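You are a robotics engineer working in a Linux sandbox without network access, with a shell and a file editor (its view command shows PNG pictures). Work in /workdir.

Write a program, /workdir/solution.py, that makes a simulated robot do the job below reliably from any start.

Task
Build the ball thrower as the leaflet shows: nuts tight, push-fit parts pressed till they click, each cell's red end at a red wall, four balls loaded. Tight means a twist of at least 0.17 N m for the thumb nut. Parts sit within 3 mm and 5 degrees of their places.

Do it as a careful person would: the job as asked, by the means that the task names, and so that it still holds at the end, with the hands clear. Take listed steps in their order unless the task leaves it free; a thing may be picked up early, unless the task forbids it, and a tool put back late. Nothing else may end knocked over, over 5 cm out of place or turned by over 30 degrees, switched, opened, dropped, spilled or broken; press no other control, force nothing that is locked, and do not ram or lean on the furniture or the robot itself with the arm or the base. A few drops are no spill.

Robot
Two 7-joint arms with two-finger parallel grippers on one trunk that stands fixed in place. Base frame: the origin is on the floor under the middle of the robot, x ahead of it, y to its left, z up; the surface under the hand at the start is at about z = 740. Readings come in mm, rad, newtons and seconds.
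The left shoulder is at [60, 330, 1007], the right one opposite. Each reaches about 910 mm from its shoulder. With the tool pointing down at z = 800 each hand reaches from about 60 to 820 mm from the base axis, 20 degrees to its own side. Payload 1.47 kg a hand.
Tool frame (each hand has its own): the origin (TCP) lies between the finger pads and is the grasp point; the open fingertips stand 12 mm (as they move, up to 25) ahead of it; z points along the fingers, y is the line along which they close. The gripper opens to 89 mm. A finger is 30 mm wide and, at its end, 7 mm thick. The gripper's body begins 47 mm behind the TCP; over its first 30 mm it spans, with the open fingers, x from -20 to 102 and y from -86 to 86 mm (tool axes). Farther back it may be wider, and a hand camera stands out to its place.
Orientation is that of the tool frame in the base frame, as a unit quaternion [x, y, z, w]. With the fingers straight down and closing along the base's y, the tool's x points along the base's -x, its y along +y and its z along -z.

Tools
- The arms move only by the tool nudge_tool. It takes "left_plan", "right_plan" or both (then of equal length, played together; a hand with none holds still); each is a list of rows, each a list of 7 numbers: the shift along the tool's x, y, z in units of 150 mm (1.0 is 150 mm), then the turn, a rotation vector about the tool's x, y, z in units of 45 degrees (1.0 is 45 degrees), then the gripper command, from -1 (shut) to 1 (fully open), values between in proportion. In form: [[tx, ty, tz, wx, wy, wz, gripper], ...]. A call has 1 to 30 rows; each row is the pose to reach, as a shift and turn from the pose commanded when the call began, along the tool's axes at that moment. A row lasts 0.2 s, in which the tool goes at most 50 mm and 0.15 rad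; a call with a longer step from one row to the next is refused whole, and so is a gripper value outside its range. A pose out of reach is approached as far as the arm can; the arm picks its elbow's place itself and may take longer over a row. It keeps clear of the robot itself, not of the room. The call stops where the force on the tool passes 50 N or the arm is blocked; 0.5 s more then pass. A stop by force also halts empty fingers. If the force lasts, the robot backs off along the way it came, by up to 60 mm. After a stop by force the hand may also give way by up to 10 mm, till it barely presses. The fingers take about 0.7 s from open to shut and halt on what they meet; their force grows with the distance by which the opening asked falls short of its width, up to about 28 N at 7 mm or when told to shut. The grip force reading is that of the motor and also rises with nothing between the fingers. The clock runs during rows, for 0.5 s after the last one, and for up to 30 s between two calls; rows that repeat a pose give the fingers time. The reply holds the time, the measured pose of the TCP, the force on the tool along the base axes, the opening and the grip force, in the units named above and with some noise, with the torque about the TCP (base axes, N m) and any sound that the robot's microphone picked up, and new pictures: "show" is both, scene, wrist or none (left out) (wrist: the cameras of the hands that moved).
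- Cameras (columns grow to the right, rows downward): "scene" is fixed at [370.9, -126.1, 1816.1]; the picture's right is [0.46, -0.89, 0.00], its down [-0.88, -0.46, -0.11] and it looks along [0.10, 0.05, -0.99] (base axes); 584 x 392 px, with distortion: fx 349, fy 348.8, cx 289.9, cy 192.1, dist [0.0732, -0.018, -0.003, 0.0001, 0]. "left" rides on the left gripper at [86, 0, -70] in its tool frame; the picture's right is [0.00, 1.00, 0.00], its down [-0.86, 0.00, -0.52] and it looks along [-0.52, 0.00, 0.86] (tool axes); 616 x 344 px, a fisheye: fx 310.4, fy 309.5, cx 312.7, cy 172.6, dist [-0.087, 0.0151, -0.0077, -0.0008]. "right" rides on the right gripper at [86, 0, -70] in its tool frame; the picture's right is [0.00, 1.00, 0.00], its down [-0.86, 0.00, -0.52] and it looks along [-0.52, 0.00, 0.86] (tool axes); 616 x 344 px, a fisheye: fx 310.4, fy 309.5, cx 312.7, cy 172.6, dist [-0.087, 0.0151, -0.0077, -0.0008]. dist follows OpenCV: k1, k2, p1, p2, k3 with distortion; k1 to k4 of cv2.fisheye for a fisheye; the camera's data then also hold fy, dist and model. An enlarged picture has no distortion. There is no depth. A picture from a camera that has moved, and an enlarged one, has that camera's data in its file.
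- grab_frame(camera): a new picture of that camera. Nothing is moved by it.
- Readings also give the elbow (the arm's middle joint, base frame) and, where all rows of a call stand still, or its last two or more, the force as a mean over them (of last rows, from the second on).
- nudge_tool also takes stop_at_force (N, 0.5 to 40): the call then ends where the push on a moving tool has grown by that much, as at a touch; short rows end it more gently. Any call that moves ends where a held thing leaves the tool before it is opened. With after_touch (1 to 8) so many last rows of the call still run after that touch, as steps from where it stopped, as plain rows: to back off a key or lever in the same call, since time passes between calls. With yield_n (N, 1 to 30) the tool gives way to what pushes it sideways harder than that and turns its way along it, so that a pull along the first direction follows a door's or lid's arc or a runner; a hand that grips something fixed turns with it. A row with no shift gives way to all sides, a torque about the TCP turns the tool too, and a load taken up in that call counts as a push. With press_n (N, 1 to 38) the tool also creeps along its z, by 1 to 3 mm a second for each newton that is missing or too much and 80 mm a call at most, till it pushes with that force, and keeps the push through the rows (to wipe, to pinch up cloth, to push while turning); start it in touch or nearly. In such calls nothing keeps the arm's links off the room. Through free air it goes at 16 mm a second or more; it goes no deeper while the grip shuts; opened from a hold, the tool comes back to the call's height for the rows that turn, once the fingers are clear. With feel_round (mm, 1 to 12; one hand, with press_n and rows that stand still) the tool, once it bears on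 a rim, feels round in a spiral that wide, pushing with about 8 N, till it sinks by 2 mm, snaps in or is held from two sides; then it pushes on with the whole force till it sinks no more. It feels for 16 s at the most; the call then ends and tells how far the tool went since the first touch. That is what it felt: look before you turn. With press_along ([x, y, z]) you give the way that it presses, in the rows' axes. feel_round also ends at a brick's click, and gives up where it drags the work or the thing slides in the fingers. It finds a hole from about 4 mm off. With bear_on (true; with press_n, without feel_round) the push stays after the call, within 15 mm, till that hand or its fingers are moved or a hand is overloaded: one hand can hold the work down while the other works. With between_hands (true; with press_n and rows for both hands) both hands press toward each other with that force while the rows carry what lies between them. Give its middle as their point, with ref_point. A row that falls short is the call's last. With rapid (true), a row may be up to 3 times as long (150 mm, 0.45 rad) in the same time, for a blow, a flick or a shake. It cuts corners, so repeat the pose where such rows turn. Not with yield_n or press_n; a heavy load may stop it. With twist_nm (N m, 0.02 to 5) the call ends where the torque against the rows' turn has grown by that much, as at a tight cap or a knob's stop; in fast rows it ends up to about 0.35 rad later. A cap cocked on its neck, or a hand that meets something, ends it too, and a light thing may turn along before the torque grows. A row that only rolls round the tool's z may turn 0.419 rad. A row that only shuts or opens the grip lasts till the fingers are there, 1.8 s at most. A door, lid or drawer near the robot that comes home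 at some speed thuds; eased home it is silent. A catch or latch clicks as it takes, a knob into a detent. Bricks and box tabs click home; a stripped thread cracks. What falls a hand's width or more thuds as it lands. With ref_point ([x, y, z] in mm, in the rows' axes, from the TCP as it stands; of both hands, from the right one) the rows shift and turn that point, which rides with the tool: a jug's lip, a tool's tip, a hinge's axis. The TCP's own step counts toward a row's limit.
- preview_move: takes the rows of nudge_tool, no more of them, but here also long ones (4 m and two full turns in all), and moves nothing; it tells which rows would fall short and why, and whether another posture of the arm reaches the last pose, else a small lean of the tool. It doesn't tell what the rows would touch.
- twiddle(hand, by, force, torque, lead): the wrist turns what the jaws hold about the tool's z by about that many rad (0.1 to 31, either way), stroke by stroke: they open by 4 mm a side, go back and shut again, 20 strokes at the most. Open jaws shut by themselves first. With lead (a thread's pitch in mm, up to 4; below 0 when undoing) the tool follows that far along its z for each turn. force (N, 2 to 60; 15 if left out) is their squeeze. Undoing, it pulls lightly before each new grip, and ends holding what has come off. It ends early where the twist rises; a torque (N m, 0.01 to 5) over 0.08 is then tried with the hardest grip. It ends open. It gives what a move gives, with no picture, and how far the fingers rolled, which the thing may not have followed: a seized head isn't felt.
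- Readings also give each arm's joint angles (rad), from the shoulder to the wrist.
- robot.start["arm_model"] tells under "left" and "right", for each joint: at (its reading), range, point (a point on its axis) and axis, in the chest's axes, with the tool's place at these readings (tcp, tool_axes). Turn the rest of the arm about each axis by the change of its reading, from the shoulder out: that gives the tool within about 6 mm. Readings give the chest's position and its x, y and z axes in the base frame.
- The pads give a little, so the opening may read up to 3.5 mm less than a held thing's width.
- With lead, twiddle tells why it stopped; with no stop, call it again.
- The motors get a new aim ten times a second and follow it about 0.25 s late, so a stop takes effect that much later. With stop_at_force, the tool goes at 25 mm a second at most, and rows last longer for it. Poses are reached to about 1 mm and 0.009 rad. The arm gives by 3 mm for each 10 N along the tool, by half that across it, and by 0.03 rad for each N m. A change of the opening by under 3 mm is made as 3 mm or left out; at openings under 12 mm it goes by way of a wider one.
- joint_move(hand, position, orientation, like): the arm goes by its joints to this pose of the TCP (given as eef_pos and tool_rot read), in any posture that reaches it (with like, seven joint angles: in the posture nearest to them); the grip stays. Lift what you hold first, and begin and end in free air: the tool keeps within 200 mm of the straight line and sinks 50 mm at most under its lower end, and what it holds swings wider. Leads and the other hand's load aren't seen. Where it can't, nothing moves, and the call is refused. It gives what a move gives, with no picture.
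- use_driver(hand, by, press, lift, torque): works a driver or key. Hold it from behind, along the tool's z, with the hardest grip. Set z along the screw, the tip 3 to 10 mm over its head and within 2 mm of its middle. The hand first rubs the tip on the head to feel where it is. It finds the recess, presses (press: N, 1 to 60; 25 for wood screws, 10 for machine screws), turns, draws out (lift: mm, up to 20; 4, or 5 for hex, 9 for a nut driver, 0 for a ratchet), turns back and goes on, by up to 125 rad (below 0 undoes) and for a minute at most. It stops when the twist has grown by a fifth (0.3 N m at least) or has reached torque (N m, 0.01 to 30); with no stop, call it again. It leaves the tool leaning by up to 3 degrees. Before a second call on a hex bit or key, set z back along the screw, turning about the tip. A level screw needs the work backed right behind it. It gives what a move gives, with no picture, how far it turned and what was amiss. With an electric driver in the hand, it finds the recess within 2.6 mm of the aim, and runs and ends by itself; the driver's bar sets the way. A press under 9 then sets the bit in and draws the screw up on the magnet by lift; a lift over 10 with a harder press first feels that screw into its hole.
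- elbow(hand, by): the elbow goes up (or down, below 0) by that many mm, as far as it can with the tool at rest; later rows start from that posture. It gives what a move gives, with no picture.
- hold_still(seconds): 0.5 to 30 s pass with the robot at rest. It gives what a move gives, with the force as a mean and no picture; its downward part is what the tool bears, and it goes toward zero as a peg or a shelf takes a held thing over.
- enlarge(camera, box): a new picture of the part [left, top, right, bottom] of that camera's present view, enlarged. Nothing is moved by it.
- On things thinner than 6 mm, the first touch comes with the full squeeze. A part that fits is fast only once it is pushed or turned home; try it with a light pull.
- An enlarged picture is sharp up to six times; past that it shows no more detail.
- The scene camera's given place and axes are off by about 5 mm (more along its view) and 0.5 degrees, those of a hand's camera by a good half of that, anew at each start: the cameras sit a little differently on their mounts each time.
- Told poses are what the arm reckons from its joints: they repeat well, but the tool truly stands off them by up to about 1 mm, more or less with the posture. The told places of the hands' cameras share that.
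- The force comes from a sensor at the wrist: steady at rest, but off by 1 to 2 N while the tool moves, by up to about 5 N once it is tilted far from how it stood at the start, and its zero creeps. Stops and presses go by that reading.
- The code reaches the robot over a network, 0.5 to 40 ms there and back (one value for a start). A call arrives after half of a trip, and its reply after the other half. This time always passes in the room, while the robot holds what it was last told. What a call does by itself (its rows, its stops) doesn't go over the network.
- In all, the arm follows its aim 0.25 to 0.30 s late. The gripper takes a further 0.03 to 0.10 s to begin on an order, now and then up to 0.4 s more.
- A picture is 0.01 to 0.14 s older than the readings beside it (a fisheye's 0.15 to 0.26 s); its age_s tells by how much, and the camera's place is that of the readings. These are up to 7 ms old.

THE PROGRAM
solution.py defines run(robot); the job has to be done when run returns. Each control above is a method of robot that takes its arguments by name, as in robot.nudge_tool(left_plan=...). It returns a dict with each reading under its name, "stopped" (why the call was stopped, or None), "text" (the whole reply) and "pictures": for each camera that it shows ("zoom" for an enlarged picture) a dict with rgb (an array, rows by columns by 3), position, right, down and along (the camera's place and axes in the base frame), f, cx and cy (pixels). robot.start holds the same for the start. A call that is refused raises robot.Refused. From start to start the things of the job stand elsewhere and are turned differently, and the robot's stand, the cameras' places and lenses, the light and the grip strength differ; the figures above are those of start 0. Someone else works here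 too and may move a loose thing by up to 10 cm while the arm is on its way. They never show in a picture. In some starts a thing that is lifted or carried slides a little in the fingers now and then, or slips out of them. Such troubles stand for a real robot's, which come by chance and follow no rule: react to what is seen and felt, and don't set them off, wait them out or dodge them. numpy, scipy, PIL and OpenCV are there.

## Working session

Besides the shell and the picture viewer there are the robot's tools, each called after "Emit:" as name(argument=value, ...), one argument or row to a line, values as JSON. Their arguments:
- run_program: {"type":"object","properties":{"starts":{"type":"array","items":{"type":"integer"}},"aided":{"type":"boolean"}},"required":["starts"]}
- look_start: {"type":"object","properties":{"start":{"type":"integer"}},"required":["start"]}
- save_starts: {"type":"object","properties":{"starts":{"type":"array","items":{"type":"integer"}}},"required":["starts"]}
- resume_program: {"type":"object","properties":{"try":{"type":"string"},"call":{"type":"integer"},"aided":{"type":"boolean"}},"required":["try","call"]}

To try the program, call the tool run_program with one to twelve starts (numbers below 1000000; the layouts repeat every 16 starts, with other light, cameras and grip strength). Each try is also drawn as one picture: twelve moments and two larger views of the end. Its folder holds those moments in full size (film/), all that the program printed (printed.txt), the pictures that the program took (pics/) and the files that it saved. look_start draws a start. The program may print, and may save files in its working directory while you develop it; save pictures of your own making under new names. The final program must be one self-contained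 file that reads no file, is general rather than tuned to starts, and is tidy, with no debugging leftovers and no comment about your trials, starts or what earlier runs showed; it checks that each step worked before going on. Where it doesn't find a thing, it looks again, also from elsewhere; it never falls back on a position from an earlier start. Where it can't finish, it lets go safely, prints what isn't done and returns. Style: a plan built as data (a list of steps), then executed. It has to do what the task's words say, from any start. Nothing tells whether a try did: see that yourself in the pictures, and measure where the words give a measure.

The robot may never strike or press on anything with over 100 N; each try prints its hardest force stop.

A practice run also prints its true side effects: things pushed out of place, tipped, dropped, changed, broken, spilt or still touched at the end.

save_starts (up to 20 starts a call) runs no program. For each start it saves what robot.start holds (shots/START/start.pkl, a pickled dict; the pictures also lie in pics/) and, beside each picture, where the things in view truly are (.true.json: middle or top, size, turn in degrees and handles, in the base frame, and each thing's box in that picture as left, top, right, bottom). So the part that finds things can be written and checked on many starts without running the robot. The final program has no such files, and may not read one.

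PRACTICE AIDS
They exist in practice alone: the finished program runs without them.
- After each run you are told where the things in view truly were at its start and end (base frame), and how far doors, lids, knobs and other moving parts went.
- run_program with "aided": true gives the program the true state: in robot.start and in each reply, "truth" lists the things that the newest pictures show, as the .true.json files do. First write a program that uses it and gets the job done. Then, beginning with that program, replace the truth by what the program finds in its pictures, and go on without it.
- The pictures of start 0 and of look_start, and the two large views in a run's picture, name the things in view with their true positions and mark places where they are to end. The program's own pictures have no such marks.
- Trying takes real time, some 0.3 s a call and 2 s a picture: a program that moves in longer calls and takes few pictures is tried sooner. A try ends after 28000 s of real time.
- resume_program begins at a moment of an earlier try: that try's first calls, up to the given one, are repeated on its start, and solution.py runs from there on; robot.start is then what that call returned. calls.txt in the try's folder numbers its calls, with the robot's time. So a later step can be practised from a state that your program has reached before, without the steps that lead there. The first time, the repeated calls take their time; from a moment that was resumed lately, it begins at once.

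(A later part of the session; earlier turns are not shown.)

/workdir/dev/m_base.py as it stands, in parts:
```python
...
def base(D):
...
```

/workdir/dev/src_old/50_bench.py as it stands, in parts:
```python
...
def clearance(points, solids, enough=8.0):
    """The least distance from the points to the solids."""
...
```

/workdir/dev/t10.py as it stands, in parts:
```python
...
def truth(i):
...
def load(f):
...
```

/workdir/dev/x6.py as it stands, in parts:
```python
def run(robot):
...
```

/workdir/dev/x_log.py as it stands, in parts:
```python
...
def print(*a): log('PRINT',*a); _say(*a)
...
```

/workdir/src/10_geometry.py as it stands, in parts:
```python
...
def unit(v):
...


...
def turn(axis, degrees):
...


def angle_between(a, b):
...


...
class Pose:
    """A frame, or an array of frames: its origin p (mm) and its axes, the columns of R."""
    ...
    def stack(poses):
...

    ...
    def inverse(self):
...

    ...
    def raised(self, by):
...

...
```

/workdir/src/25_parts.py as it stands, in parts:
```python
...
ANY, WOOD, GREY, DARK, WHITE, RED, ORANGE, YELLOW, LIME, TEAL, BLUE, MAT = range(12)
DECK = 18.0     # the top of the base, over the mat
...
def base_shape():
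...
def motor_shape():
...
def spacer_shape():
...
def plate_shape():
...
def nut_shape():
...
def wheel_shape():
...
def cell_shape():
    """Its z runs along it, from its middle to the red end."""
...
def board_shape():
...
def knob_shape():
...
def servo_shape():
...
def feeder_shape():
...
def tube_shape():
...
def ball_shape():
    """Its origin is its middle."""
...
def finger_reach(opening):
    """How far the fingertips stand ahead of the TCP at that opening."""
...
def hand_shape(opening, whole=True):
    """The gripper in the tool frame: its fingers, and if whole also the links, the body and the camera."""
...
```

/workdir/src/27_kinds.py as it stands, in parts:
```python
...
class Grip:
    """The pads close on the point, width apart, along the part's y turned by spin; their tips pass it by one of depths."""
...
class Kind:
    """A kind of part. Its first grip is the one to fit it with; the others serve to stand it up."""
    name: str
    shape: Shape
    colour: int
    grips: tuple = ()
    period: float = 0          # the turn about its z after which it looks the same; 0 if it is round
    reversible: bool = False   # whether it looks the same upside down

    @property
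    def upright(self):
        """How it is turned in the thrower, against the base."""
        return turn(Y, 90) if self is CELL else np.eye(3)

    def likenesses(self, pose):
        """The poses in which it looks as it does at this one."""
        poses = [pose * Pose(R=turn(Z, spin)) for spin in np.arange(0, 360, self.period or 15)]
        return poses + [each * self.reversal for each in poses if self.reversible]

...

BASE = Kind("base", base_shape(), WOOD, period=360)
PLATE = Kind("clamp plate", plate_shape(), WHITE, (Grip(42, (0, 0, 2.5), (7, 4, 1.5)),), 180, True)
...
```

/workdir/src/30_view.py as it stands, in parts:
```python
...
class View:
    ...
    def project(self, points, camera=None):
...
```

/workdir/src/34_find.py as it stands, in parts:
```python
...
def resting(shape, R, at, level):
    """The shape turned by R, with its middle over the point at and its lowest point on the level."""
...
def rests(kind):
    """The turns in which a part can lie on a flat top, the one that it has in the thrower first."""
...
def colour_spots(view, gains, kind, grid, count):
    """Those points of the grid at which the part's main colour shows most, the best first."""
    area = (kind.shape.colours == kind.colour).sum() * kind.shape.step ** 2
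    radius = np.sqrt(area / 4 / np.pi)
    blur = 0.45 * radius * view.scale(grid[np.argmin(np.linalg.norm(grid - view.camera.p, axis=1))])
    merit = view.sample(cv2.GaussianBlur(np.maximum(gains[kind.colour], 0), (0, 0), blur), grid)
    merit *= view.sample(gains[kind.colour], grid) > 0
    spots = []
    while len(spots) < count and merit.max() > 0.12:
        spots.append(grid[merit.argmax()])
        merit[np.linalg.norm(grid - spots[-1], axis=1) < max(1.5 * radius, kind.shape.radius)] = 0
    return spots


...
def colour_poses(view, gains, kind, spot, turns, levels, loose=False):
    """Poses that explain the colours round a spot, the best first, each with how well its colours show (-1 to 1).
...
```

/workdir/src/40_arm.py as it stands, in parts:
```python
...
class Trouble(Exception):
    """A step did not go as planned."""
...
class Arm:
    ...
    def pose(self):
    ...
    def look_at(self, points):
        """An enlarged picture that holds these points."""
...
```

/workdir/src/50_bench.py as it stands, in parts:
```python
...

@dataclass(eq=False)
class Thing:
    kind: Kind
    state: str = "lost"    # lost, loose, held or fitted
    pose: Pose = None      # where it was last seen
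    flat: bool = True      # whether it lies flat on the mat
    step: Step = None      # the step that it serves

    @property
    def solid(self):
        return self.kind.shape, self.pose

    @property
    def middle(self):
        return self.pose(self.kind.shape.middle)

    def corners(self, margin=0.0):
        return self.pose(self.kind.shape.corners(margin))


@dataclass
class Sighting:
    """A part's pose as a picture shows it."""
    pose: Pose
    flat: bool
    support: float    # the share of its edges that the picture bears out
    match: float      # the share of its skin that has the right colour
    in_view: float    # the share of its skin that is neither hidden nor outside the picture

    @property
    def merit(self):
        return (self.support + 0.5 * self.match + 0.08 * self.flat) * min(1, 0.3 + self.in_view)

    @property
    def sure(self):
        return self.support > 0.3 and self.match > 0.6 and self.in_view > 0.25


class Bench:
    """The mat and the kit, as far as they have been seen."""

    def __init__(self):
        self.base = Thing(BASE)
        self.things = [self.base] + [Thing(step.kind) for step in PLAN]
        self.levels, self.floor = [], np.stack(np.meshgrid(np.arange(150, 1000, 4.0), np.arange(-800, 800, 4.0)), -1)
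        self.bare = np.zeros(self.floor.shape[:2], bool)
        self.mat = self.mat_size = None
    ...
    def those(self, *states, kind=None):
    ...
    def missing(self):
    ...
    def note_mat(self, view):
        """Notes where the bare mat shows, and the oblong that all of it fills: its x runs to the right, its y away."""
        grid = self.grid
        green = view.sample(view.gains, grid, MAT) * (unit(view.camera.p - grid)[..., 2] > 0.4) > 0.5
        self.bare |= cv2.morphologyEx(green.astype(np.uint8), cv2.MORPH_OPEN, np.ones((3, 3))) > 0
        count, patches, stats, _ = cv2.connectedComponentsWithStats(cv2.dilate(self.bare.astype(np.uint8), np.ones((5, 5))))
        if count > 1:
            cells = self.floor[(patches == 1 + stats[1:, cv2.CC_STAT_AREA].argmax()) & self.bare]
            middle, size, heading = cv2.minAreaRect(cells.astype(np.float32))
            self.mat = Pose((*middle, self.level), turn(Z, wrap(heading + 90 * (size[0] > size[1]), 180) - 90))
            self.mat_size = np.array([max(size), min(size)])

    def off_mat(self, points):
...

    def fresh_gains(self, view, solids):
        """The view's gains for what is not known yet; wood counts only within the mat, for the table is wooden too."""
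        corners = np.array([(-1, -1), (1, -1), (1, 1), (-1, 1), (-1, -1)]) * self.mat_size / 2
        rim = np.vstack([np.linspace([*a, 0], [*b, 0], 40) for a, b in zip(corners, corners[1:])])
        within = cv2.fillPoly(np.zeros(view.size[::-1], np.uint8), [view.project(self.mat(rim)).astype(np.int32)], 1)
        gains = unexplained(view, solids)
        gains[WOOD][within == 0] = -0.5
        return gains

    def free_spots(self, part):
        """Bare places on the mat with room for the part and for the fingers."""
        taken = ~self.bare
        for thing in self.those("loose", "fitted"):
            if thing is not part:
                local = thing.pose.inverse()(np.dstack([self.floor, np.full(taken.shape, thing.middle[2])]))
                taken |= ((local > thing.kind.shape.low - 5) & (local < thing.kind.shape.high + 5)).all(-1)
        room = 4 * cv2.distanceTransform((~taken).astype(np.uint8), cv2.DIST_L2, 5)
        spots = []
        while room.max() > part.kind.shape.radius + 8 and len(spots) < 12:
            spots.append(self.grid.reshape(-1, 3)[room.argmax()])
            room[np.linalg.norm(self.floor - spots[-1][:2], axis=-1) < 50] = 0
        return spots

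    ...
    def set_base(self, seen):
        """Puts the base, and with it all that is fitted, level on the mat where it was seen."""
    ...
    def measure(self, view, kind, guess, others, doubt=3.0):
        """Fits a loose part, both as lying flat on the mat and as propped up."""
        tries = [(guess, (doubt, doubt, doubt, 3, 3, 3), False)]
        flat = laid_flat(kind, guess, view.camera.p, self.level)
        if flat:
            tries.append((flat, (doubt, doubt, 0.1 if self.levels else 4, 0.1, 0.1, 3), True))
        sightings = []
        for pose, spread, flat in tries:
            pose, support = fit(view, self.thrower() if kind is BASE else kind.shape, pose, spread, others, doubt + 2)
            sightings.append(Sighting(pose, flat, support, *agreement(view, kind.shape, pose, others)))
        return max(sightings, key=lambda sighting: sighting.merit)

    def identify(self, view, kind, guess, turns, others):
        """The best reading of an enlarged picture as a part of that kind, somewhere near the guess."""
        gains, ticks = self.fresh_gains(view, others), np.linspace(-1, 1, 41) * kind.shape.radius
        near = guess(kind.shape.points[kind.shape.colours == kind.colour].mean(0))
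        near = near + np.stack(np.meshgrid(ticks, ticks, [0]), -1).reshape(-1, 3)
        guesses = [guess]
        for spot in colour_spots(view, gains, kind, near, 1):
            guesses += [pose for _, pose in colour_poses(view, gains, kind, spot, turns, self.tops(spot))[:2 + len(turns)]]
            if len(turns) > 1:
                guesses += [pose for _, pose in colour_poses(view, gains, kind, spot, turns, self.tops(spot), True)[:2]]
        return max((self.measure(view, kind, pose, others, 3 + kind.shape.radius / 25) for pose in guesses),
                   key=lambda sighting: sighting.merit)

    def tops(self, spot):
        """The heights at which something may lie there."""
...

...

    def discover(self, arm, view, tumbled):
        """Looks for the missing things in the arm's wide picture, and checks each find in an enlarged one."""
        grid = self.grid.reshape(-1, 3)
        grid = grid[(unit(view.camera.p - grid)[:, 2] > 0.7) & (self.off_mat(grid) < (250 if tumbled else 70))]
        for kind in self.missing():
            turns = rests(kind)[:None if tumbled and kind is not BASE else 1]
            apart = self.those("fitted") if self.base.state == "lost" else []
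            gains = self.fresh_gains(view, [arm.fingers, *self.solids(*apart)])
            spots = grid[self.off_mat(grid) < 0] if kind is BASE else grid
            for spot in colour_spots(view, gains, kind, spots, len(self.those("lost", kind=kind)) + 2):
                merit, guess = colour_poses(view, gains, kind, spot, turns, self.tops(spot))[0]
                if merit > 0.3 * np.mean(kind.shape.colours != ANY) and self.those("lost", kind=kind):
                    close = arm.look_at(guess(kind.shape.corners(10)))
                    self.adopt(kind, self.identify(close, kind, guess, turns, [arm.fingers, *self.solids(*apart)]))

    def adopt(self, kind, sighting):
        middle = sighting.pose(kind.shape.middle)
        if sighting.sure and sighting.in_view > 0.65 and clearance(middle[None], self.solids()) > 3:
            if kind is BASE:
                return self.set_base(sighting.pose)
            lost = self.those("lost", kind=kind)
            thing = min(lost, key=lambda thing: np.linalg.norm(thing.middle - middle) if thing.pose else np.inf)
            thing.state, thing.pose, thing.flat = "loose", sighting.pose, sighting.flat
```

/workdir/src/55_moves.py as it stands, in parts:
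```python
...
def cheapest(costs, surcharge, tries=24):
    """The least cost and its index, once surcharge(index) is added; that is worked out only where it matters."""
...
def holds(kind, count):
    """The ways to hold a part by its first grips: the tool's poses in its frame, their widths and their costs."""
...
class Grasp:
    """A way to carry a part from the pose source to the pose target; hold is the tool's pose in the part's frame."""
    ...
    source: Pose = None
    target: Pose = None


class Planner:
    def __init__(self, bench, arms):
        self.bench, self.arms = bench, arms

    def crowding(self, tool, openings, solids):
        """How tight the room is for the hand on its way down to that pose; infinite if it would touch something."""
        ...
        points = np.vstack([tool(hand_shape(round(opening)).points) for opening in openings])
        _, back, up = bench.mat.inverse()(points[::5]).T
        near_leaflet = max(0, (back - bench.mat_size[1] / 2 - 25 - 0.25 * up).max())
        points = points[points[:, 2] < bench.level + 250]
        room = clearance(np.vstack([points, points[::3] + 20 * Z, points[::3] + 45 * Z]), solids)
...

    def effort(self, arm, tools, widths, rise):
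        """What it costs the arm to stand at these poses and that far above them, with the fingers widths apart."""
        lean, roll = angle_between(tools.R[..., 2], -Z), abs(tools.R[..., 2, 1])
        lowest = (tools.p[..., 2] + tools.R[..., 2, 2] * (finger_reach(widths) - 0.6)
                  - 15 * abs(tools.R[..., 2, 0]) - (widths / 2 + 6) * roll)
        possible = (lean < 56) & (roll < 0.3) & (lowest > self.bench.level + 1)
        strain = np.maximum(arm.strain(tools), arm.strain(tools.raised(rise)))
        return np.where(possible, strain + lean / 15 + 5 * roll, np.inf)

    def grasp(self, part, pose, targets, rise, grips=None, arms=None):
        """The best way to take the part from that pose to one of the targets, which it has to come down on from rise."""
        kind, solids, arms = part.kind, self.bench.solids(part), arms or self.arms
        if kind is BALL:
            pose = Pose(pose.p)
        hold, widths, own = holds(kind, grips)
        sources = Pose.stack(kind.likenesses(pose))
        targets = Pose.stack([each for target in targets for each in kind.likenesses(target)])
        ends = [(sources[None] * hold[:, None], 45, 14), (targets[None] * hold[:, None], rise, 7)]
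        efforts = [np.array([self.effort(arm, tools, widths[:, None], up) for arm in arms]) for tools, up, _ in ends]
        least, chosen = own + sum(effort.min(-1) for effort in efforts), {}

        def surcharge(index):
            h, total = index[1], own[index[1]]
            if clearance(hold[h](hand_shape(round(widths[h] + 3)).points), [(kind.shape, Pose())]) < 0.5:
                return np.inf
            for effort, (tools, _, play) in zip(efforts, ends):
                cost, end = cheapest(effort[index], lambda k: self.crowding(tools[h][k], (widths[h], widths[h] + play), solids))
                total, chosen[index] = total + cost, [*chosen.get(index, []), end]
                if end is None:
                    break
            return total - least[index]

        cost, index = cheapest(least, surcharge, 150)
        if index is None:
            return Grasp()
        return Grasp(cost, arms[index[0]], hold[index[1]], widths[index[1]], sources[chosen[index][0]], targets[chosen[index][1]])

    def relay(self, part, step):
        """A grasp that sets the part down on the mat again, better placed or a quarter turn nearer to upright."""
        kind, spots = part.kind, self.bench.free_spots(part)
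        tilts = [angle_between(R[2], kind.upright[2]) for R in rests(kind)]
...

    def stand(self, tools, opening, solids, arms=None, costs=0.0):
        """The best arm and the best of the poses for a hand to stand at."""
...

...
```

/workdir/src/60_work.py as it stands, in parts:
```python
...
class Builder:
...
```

```bash
cd /workdir && python3 - <<'E'
def sub(f,a,b,n=1):
    s=open(f).read(); assert a in s,(f,a); open(f,'w').write(s.replace(a,b,n))
def between(f,a,b,new):
    s=open(f).read(); i=s.index(a); j=s.index(b,i) if b else len(s); open(f,'w').write(s[:i]+new+s[j:])
f='src/27_kinds.py'
sub(f,'''    colour: int
    grips''','''    colour: int
    usual: float               # the share of its edges that a good picture bears out
    grips''')
sub(f,'''    def likenesses(''','''    def tilt(self, R):
        """How far that turn tips it from how it is in the thrower (degrees)."""
        tilt = abs(angle_between(R[2], Z) - angle_between(self.upright[2], Z))
        return 0.0 if self is BALL else min(tilt, 180 - tilt) if self.reversible else tilt

    def likenesses(''')
between(f,'BASE = Kind(','KINDS = ','''BASE = Kind("base", base_shape(), WOOD, 0.55, period=360)
PLATE = Kind("clamp plate", plate_shape(), WHITE, 0.7, (Grip(42, (0, 0, 2.5), (7, 4, 1.5)),), 180, True)
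FEEDER = Kind("feeder", feeder_shape(), ORANGE, 0.6,
              (Grip(54, (0, 0, 91), (10, 6)), Grip(54, (0, 0, 91), (10, 6), 90),
               Grip(30, (0, 0, 22), (10, 6)), Grip(30, (0, 0, 22), (10, 6), 90)), 360)
TUBE = Kind("tube", tube_shape(), BLUE, 0.68,
            (Grip(58, (0, 0, 117.5), (14, 10)), Grip(47, (0, 0, 75), (10, 6)), Grip(47, (0, 0, 25), (10, 6))))
WHEEL = Kind("flywheel", wheel_shape(), YELLOW, 0.5, (Grip(56, (0, 0, 10.8), (7.5, 4, 1)),), reversible=True)
BALL = Kind("ball", ball_shape(), LIME, 0.7, (Grip(40, (0, 0, 0), (8, 5)),))
CELL = Kind("cell", cell_shape(), TEAL, 0.7, (Grip(18.3, (0, 0, 0), (6, 3, 1)), Grip(18.3, (0, 0, 15), (6, 3)),
                                              Grip(18.3, (0, 0, -15), (6, 3))))
BOARD = Kind("control board", board_shape(), RED, 0.5, (Grip(30, (0, 0, 9), (2,)), Grip(46, (0, 0, 9), (6, 3), 90)), 360)
MOTOR = Kind("motor", motor_shape(), YELLOW, 0.52, (Grip(24, (0, 0, 22), (8, 5, 2)),))
SERVO = Kind("servo", servo_shape(), BLUE, 0.55,
             (Grip(12, (-2, 0, 21), (3.5, 1)), Grip(12, (0, 0, 13), (5, 2)), Grip(32, (0, 0, 17), (5, 2), 90)), 360)
NUT = Kind("thumb nut", nut_shape(), RED, 0.65, (Grip(25, (0, 0, 9.7), (6, 3, 1)),))
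KNOB = Kind("knob", knob_shape(), WHITE, 0.5, (Grip(19.1, (0, 0, 11), (6, 3)), Grip(19.1, (0, 0, 8), (3, 1))))
SPACER = Kind("spacer", spacer_shape(), DARK, 0.66, (Grip(15, (0, 0, 22), (10, 5, 2)),), reversible=True)
''')
between(f,'@dataclass(eq=False)\nclass Step',None,'''@dataclass(eq=False)
class Step:
    """One part to fit, and its place on the base."""
    name: str
    kind: Kind
    place: tuple
    finish: str          # how it gets home: it rests, is screwed, is pushed in the grip, is pressed by the fingertips, or drops
    entry: float         # how far over its place it first meets its seat
    inside: float = 0    # below this height it has found its way in
    top: tuple = ()      # where fingertips can press on it: x and z from its place, and how far apart they are

    @property
    def seat(self):
        return Pose(self.place, self.kind.upright)


PLAN = [
    Step("left motor", MOTOR, (-47.5, -50, DECK), "rest", 12, 3),
    Step("right motor", MOTOR, (47.5, -50, DECK), "rest", 12, 3),
    Step("left spacer", SPACER, (-96, -50, DECK), "rest", 47, 3),
    Step("right spacer", SPACER, (96, -50, DECK), "rest", 47, 3),
    Step("clamp plate", PLATE, (0, -50, 49), "rest", 36, 2.5),
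    Step("left thumb nut", NUT, (-96, -50, 54), "screw", 11, 8.3),
    Step("right thumb nut", NUT, (96, -50, 54), "screw", 11, 8.3),
    Step("left flywheel", WHEEL, (-47.5, -50, 67), "push", 18, 8, (0, 21.6, 36)),
    Step("right flywheel", WHEEL, (47.5, -50, 67), "push", 18, 8, (0, 21.6, 36)),
    Step("front cell", CELL, (-78, 16, 29), "push", 17, 3, (0, 9.2, 0)),
    Step("back cell", CELL, (-78, 56, 29), "push", 17, 3, (0, 9.2, 0)),
    Step("control board", BOARD, (78, 38, DECK), "push", 6, 3.5, (10, 30.4, 0)),
    Step("knob", KNOB, (88, 38, 36.5), "push", 12, 6, (0, 17, 0)),
    Step("servo", SERVO, (0, 61.5, 43), "push", 9, 5, (-2, 30.7, 0)),
    Step("feeder", FEEDER, (0, 6, DECK), "press", 9, 5, (0, 99.4, 43)),
    Step("tube", TUBE, (0, 6, 107.9), "press", 10, 6, (0, 119.5, 46)),
    Step("first ball", BALL, (0, 6, 77), "drop", 162),
    Step("second ball", BALL, (0, 6, 117), "drop", 122),
    Step("third ball", BALL, (0, 6, 157), "drop", 82),
    Step("fourth ball", BALL, (0, 6, 197), "drop", 42),
]


''')

f='src/50_bench.py'
sub(f,'''    step: Step = None      # the step that it serves
''','''    step: Step = None      # the step that it is fitted for
    home: bool = False     # whether it has clicked, or is tight
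''')
sub(f,'''    """A part's pose as a picture shows it."""
    pose: Pose''','''    """A part's pose as a picture shows it."""
    kind: Kind
    pose: Pose''')
between(f,'''    @property
    def sure(self):''','class Bench','''    @property
    def likely(self):
        return self.support > 0.62 * self.kind.usual and self.match > 0.55 and self.in_view > 0.2

    @property
    def sure(self):
        return self.likely and self.support > 0.82 * self.kind.usual


''')
sub(f,"Sighting(pose, flat,","Sighting(kind, pose, flat,")
sub(f,'''    def fresh_gains(self, view, solids):
        """The view's gains for what is not known yet; wood counts only within the mat, for the table is wooden too."""
''','''    def into_leaflet(self, points):
        """How far the points reach into the room behind the mat, where the leaflet leans."""
        _, back, up = np.moveaxis(self.mat.inverse()(points), -1, 0)
        return back - self.mat_size[1] / 2 - 25 - 0.25 * up

    def fresh_gains(self, view, solids):
        """The view's gains for what is not known yet; wood counts only within the mat, for the table is wooden too."""
''')
sub(f,"[view.project(self.mat(rim)).astype(np.int32)], 1)","\n                              [np.clip(view.project(self.mat(rim)), -3000, 3000).astype(np.int32)], 1)")
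sub(f,"np.uint8), \n","np.uint8),\n")
sub(f,"and len(spots) < 12","and len(spots) < 10")
between(f,'''        return max((self.measure(view, kind, pose, others, 3 + kind''','    def tops','''        best = self.best_of(view, kind, guesses, others)
        if kind.period == 360 and abs(best.pose.R[2, 2]) > 0.9 and best.match > 0.5 and best.support < 0.95 * kind.usual:
            spins = range(0, 360, 20 if kind is FEEDER else 180)
            best = self.best_of(view, kind, [best.pose * Pose(R=turn(Z, spin)) for spin in spins], others)
        return best

    def best_of(self, view, kind, guesses, others):
        return max((self.measure(view, kind, guess, others, 3 + kind.shape.radius / 25) for guess in guesses),
                   key=lambda sighting: sighting.merit)

''')
sub(f,"tries = [(guess, (doubt, doubt, doubt, 3, 3, 3), False)]","tries = [(guess, (doubt, doubt, doubt, 3, 3, 5), False)]")
sub(f,"0.1, 0.1, 3), True))","0.1, 0.1, 5), True))")
between(f,'    def discover(',None,'''    def discover(self, arm, view, tumbled):
        """Looks for the missing things in the arm's wide picture, and checks each find in an enlarged one."""
        for kind in self.missing():
            turns = rests(kind)[:None if tumbled and kind is not BASE else 1]
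            others = [arm.fingers, *self.solids(*(self.those("fitted") if kind is BASE else ()))]
            gains, sightings = self.fresh_gains(view, others), []
            grid = self.grid.reshape(-1, 3) + (0 if tumbled else kind.coloured[2]) * Z
            grid = grid[(unit(view.camera.p - grid)[:, 2] > 0.66) & (self.into_leaflet(grid) < 10)
                        & (self.off_mat(grid) < (300 if tumbled else 40))]
            for spot in colour_spots(view, gains, kind, grid, len(self.those("lost", kind=kind)) + 2):
                share, guess = colour_poses(view, gains, kind, spot, turns, self.tops(spot))[0]
                if share > 0.15 and sum(each.sure for each in sightings) < len(self.those("lost", kind=kind)):
                    found = [(kind.shape, each.pose) for each in sightings if each.sure]
                    if clearance(guess(kind.shape.middle)[None], found) > 3:
                        close = arm.look_at(guess(kind.shape.corners(10)))
                        sightings.append(self.identify(close, kind, guess, turns, others + found))
            for sighting in sorted(sightings, key=lambda each: -each.merit):
                self.adopt(sighting)

    def adopt(self, sighting):
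        kind, middle = sighting.kind, sighting.pose(sighting.kind.shape.middle)
        lost = self.those("lost", kind=kind)
        if not (lost and sighting.likely and sighting.in_view > 0.65):
            return
        if kind is BASE:
            self.set_base(sighting.pose)
        elif clearance(middle[None], self.solids()) > 1:
            thing = min(lost, key=lambda thing: np.linalg.norm(thing.middle - middle) if thing.pose else np.inf)
            thing.state, thing.pose, thing.flat = "loose", sighting.pose, sighting.flat


''')
sub(f,"near = guess(kind.shape.points[kind.shape.colours == kind.colour].mean(0))\n        near = near + np","near = guess(kind.coloured) + np")
sub('src/27_kinds.py','''    def tilt(self''','''    @property
    def coloured(self):
        """The middle of the skin that has its main colour."""
        return self.shape.points[self.shape.colours == self.colour].mean(0)

    def tilt(self''')
sub('src/34_find.py','''    area = (kind''','''    if not len(grid):
        return []
    area = (kind''')

f='src/55_moves.py'
sub(f,'''        _, back, up = bench.mat.inverse()(points[::5]).T
        near_leaflet = max(0, (back - bench.mat_size[1] / 2 - 25 - 0.25 * up).max())
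''','''        near_leaflet = max(0, bench.into_leaflet(points[::5]).max())
''')
sub(f,'''    target: Pose = None

''','''    target: Pose = None

    @property
    def lean(self):
        """How far the tool leans at the target (degrees)."""
        return angle_between((self.target * self.hold).R[:, 2], -Z)

''')
between(f,'    def effort(','    def stand(','''    def effort(self, arm, tools, widths, rise):
        """What it costs the arm to stand at these poses and that far above them, with the fingers widths apart."""
        lean, roll = angle_between(tools.R[..., 2], -Z), abs(tools.R[..., 2, 1])
        lowest = (tools.p[..., 2] + tools.R[..., 2, 2] * (finger_reach(widths) - 0.6)
                  - 15 * abs(tools.R[..., 2, 0]) - (widths / 2 + 6) * roll)
        possible = (lean < 56) & (roll < 0.3) & (lowest > self.bench.level + 1)
        strain = np.full(lean.shape, np.inf)
        strain[possible] = np.maximum(arm.strain(tools[possible]), arm.strain(tools[possible].raised(rise)))
        return strain + lean / 15 + 5 * roll

    def grasp(self, part, pose, targets, rise, grips=None, afterwards=None):
        """The best way to take the part from that pose to one of the targets, which it has to come down on from rise.

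        grips: how many of its grips may serve; afterwards: what each target costs later on.
        """
        kind, solids = part.kind, self.bench.solids(part)
        hold, widths, own = holds(kind, grips)
        sources = Pose.stack(kind.likenesses(Pose(pose.p) if kind is BALL else pose))
        picks = np.array([self.effort(arm, sources[None] * hold[:, None], widths[:, None], 45) for arm in self.arms])
        usable = np.isfinite(picks).any((0, 2))
        if not (usable.any() and targets):
            return Grasp()
        hold, widths, own, picks = hold[usable], widths[usable], own[usable], picks[:, usable]
        ends = Pose.stack([each for target in targets for each in kind.likenesses(target)])
        puts = np.array([self.effort(arm, ends[None] * hold[:, None], widths[:, None], rise) for arm in self.arms])
        puts += 0 if afterwards is None else np.repeat(afterwards, len(ends.p) // len(targets))
        least, chosen = own + picks.min(-1) + puts.min(-1), {}

        def surcharge(index):
            held, width = hold[index[1]], widths[index[1]]
            if clearance(held(hand_shape(round(width + 3)).points), [(kind.shape, Pose())]) < 0.5:
                return np.inf
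            pick, source = cheapest(picks[index], lambda k: self.crowding(sources[k] * held, (width, width + 14), solids))
            if source is None:
                return np.inf
            put, end = cheapest(puts[index], lambda k: self.crowding(ends[k] * held, (width, width + 8), solids))
            chosen[index] = source, end
            return own[index[1]] + pick + put - least[index]

        cost, index = cheapest(least, surcharge, 150)
        if index is None:
            return Grasp()
        source, end = chosen[index]
        return Grasp(cost, self.arms[index[0]], hold[index[1]], widths[index[1]], sources[source], ends[end])

    def relay(self, part, fitter):
        """A grasp that sets the part down on the mat: where the fitter can take it, or else at least nearer to upright."""
        kind, spots = part.kind, self.bench.free_spots(part)
        for R in sorted(rests(kind), key=kind.tilt):
            if kind.tilt(R) > max(1, kind.tilt(part.pose.R) - 40):
                break
            yaws = range(0, 360, 30) if kind.period or abs(R[2, 2]) < 0.9 else [0]
            targets = [resting(kind.shape, turn(Z, yaw) @ R, spot, self.bench.level) for spot in spots for yaw in yaws]
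            afterwards = None if kind.tilt(R) > 1 else [
                self.effort(fitter.arm, Pose.stack(kind.likenesses(target)) * fitter.hold, fitter.width, 45).min()
                for target in targets]
            grasp = self.grasp(part, part.pose, targets, 20, afterwards=afterwards)
            if grasp.arm:
                return grasp
        return Grasp()

    def next_move(self, step, patient):
        """The part to take for that step, the grasp, and whether that brings it to its seat.

        If patient, it would rather be set down and taken afresh than be fitted with a leaning hand.
        """
        seat, rise = self.bench.base.pose * step.seat, step.entry + 12
        parts = sorted(self.bench.those("loose", kind=step.kind), key=lambda part: step.kind.tilt(part.pose.R))
        part, direct = min(((part, self.grasp(part, part.pose, [seat], rise, 1)) for part in parts),
                           key=lambda option: option[1].cost)
        if not direct.arm or patient and direct.lean > 15 and step.kind is not BALL:
            fitter = self.grasp(part, seat.raised(rise), [seat], rise, 1)
            if fitter.arm and not (direct.arm and direct.lean < fitter.lean + 15):
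                relay = self.relay(part, fitter)
                if relay.arm:
                    return part, relay, False
        if not direct.arm:
            part.state = "lost"
            raise Trouble(f"neither hand can take the {step.kind.name} to its seat")
        return part, direct, True

''')
E
cat > dev/t17.py <<'E'
exec(open('/workdir/dev/t14.py').read())
class Fake:
    def __init__(s,st): s.start=st
def world(s):
    st=pickle.load(open(f'/workdir/shots/{s}/start.pkl','rb')); b=Builder(Fake(st)); be=b.bench; tr=truth(s); be.levels=[748.]
    be.mat=tr[0][1]*Pose((0,52,0)); be.mat_size=np.array([820.,320]); be.bare=be.off_mat(be.grid)<0
    for k,p in tr: t=be.those('lost',kind=k)[0]; t.state='loose'; t.pose=p
    return b
if __name__=='x' and len(sys.argv)>1 and sys.argv[0].endswith('t17.py'):
  for s in map(int,sys.argv[1:]):
    b=world(s); be=b.bench; out=[]; T=0
    for step in PLAN:
        for n in range(4):
            t=time.time()
            try: part,g,direct=b.planner.next_move(step,n<2)
            except Trouble as e: out.append('FAIL '+step.name); break
            T=max(T,time.time()-t); part.pose=g.target
            out.append(f"{step.kind.name.split()[-1][:3]}{g.arm.side[0].upper()}{g.cost:.1f}"+(f'/{g.lean:.0f}' if g.lean>1 else '')+('' if direct else '>'+str(be.base.pose.inverse()(g.target.p)[:2].round().astype(int))))
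            if direct: part.state='fitted'; break
    print(s,*out,f'max {T:.1f}s')
E
export OMP_NUM_THREADS=1; python3 dev/t17.py 0 1 2 3 4 5 6 7 > /tmp/a.txt & python3 dev/t17.py 8 9 10 11 12 13 14 15; wait; cat /tmp/a.txt
```

```text
Still running in the background as job /tmp/bash_jobs.1000/134a536c295b (pid 4698).
```

```bash
cd /workdir && kill -- -$(cat /tmp/bash_jobs.1000/134a536c295b/pid); export OMP_NUM_THREADS=1; cat > /tmp/p.py <<'E'
import sys; sys.argv=['x']
exec(open('/workdir/dev/t17.py').read())
import cProfile,pstats
b=world(0); be=b.bench
def go():
  for step in PLAN[:9]:
    t=time.time(); part,g,direct=b.planner.next_move(step,True); part.pose=g.target; part.state='fitted'; print(step.name,g.cost,direct,time.time()-t,flush=True)
cProfile.run('go()','/tmp/prof'); pstats.Stats('/tmp/prof').sort_stats('cumtime').print_stats(12)
E
timeout 300 python3 /tmp/p.py | cut -c1-150
```

```text
left motor 3.457458601126901 True 0.48585057258605957
right motor 3.7668084552745906 True 0.44289135932922363
left spacer 2.862141190820335 True 0.275846004486084
right spacer 3.3386558722555897 True 0.2308502197265625
clamp plate 4.045654704425403 True 0.05831575393676758
left thumb nut 2.8117004911251158 True 0.21686363220214844
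right thumb nut 3.296640199869476 True 0.0934910774230957
left flywheel 3.480722072968249 True 0.23607802391052246
right flywheel 3.2831048415791346 True 0.0681617259979248
Fri Dec 25 06:53:09 2026    /tmp/prof

         296965 function calls (296582 primitive calls) in 2.109 seconds

   Ordered by: cumulative time
   List reduced from 170 to 12 due to restriction <12>

   ncalls  tottime  percall  cumtime  percall filename:lineno(function)
        1    0.000    0.000    2.109    2.109 {built-in method builtins.exec}
        1    0.000    0.000    2.109    2.109 <string>:1(<module>)
        1    0.000    0.000    2.109    2.109 /tmp/p.py:5(go)
        9    0.000    0.000    2.108    0.234 /workdir/src/55_moves.py:118(next_move)
   359/16    0.001    0.000    2.106    0.132 {built-in method builtins.min}
       22    0.000    0.000    2.106    0.096 /workdir/src/55_moves.py:125(<genexpr>)
       13    0.002    0.000    2.106    0.162 /workdir/src/55_moves.py:67(grasp)
    53/13    0.003    0.000    1.792    0.138 /workdir/src/55_moves.py:3(cheapest)
       20    0.000    0.000    1.792    0.090 /workdir/src/55_moves.py:85(surcharge)
      128    0.024    0.000    1.745    0.014 /workdir/src/55_moves.py:48(crowding)
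      148    0.395    0.003    1.613    0.011 /workdir/src/20_shape.py:179(clearance)
      102    0.001    0.000    1.446    0.014 /workdir/src/55_moves.py:92(<lambda>)
```

```bash
cd /workdir && export OMP_NUM_THREADS=1; cat > /tmp/p.py <<'E'
import sys; s=int(sys.argv[1]); sys.argv=['x']
exec(open('/workdir/dev/t17.py').read())
b=world(s); be=b.bench
old=Planner.grasp
def g2(self,part,*a,**k):
    t=time.time(); r=old(self,part,*a,**k); print('    grasp',len(a[1]),round(r.cost,1),r.arm and (r.arm.side,round(r.lean)),round(time.time()-t,1),flush=True); return r
for step in PLAN:
    if step.kind is CELL: Planner.grasp=g2
    for n in range(3):
        t=time.time(); part,g,direct=b.planner.next_move(step,n<2); part.pose=g.target; print(step.name,round(g.cost,1),direct,round(time.time()-t,1),flush=True)
        if direct: part.state='fitted'; break
E
timeout 100 python3 /tmp/p.py 0 | tail -n +10| cut -c1-150 > /tmp/a.txt & timeout 100 python3 /tmp/p.py 8 | tail -n +10| cut -c1-150; wait; echo; cat /tmp/a.txt
```

```text
    grasp 1 9.6 ('left', 10) 0.7
    grasp 1 7.9 ('left', 10) 0.4
front cell 7.9 True 1.0
    grasp 1 9.8 ('left', 10) 0.2
back cell 9.8 True 0.2
    grasp 1 5.7 ('right', 0) 0.2
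control board 5.7 True 0.2
    grasp 1 4.6 ('right', 0) 0.2
knob 4.6 True 0.2
    grasp 1 4.6 ('left', 0) 0.0
servo 4.6 True 0.0
    grasp 1 4.2 ('left', 0) 0.0
feeder 4.2 True 0.0
    grasp 1 6.6 ('left', 20) 0.0
    grasp 1 4.0 ('left', 0) 0.0
    grasp 10 7.9 ('left', 20) 0.2
tube 7.9 False 0.4
    grasp 1 3.6 ('left', 0) 0.0
tube 3.6 True 0.0
    grasp 1 inf None 20.0
    grasp 1 inf None 18.2
    grasp 1 inf None 19.0
    grasp 1 inf None 16.3
    grasp 1 inf None 22.2

    grasp 1 6.2 ('right', 10) 1.4
    grasp 1 6.0 ('right', 10) 1.5
front cell 6.0 True 2.9
    grasp 1 4.0 ('right', 0) 0.0
back cell 4.0 True 0.0
    grasp 1 4.6 ('right', 0) 0.2
control board 4.6 True 0.2
    grasp 1 3.7 ('right', 0) 0.1
knob 3.7 True 0.1
    grasp 1 3.4 ('right', 0) 0.0
servo 3.4 True 0.0
    grasp 1 4.2 ('left', 0) 0.0
feeder 4.2 True 0.0
    grasp 1 4.3 ('left', 0) 0.0
tube 4.3 True 0.0
    grasp 1 inf None 32.8
    grasp 1 inf None 28.6
    grasp 1 inf None 28.4Traceback (most recent call last):
  File "/tmp/p.py", line 10, in <module>
    t=time.time(); part,g,direct=b.planner.next_move(step,n<2); part.pose=g.target; print(step.name,round(g.cost,1),direct,round(time.time()-t,1),flush=True)
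                                 ~~~~~~~~~~~~~~~~~~~^^^^^^^^^^
  File "/workdir/src/55_moves.py", line 135, in next_move
    raise Trouble(f"neither hand can take the {step.kind.name} to its seat")
x.Trouble: neither hand can take the ball to its seat
```

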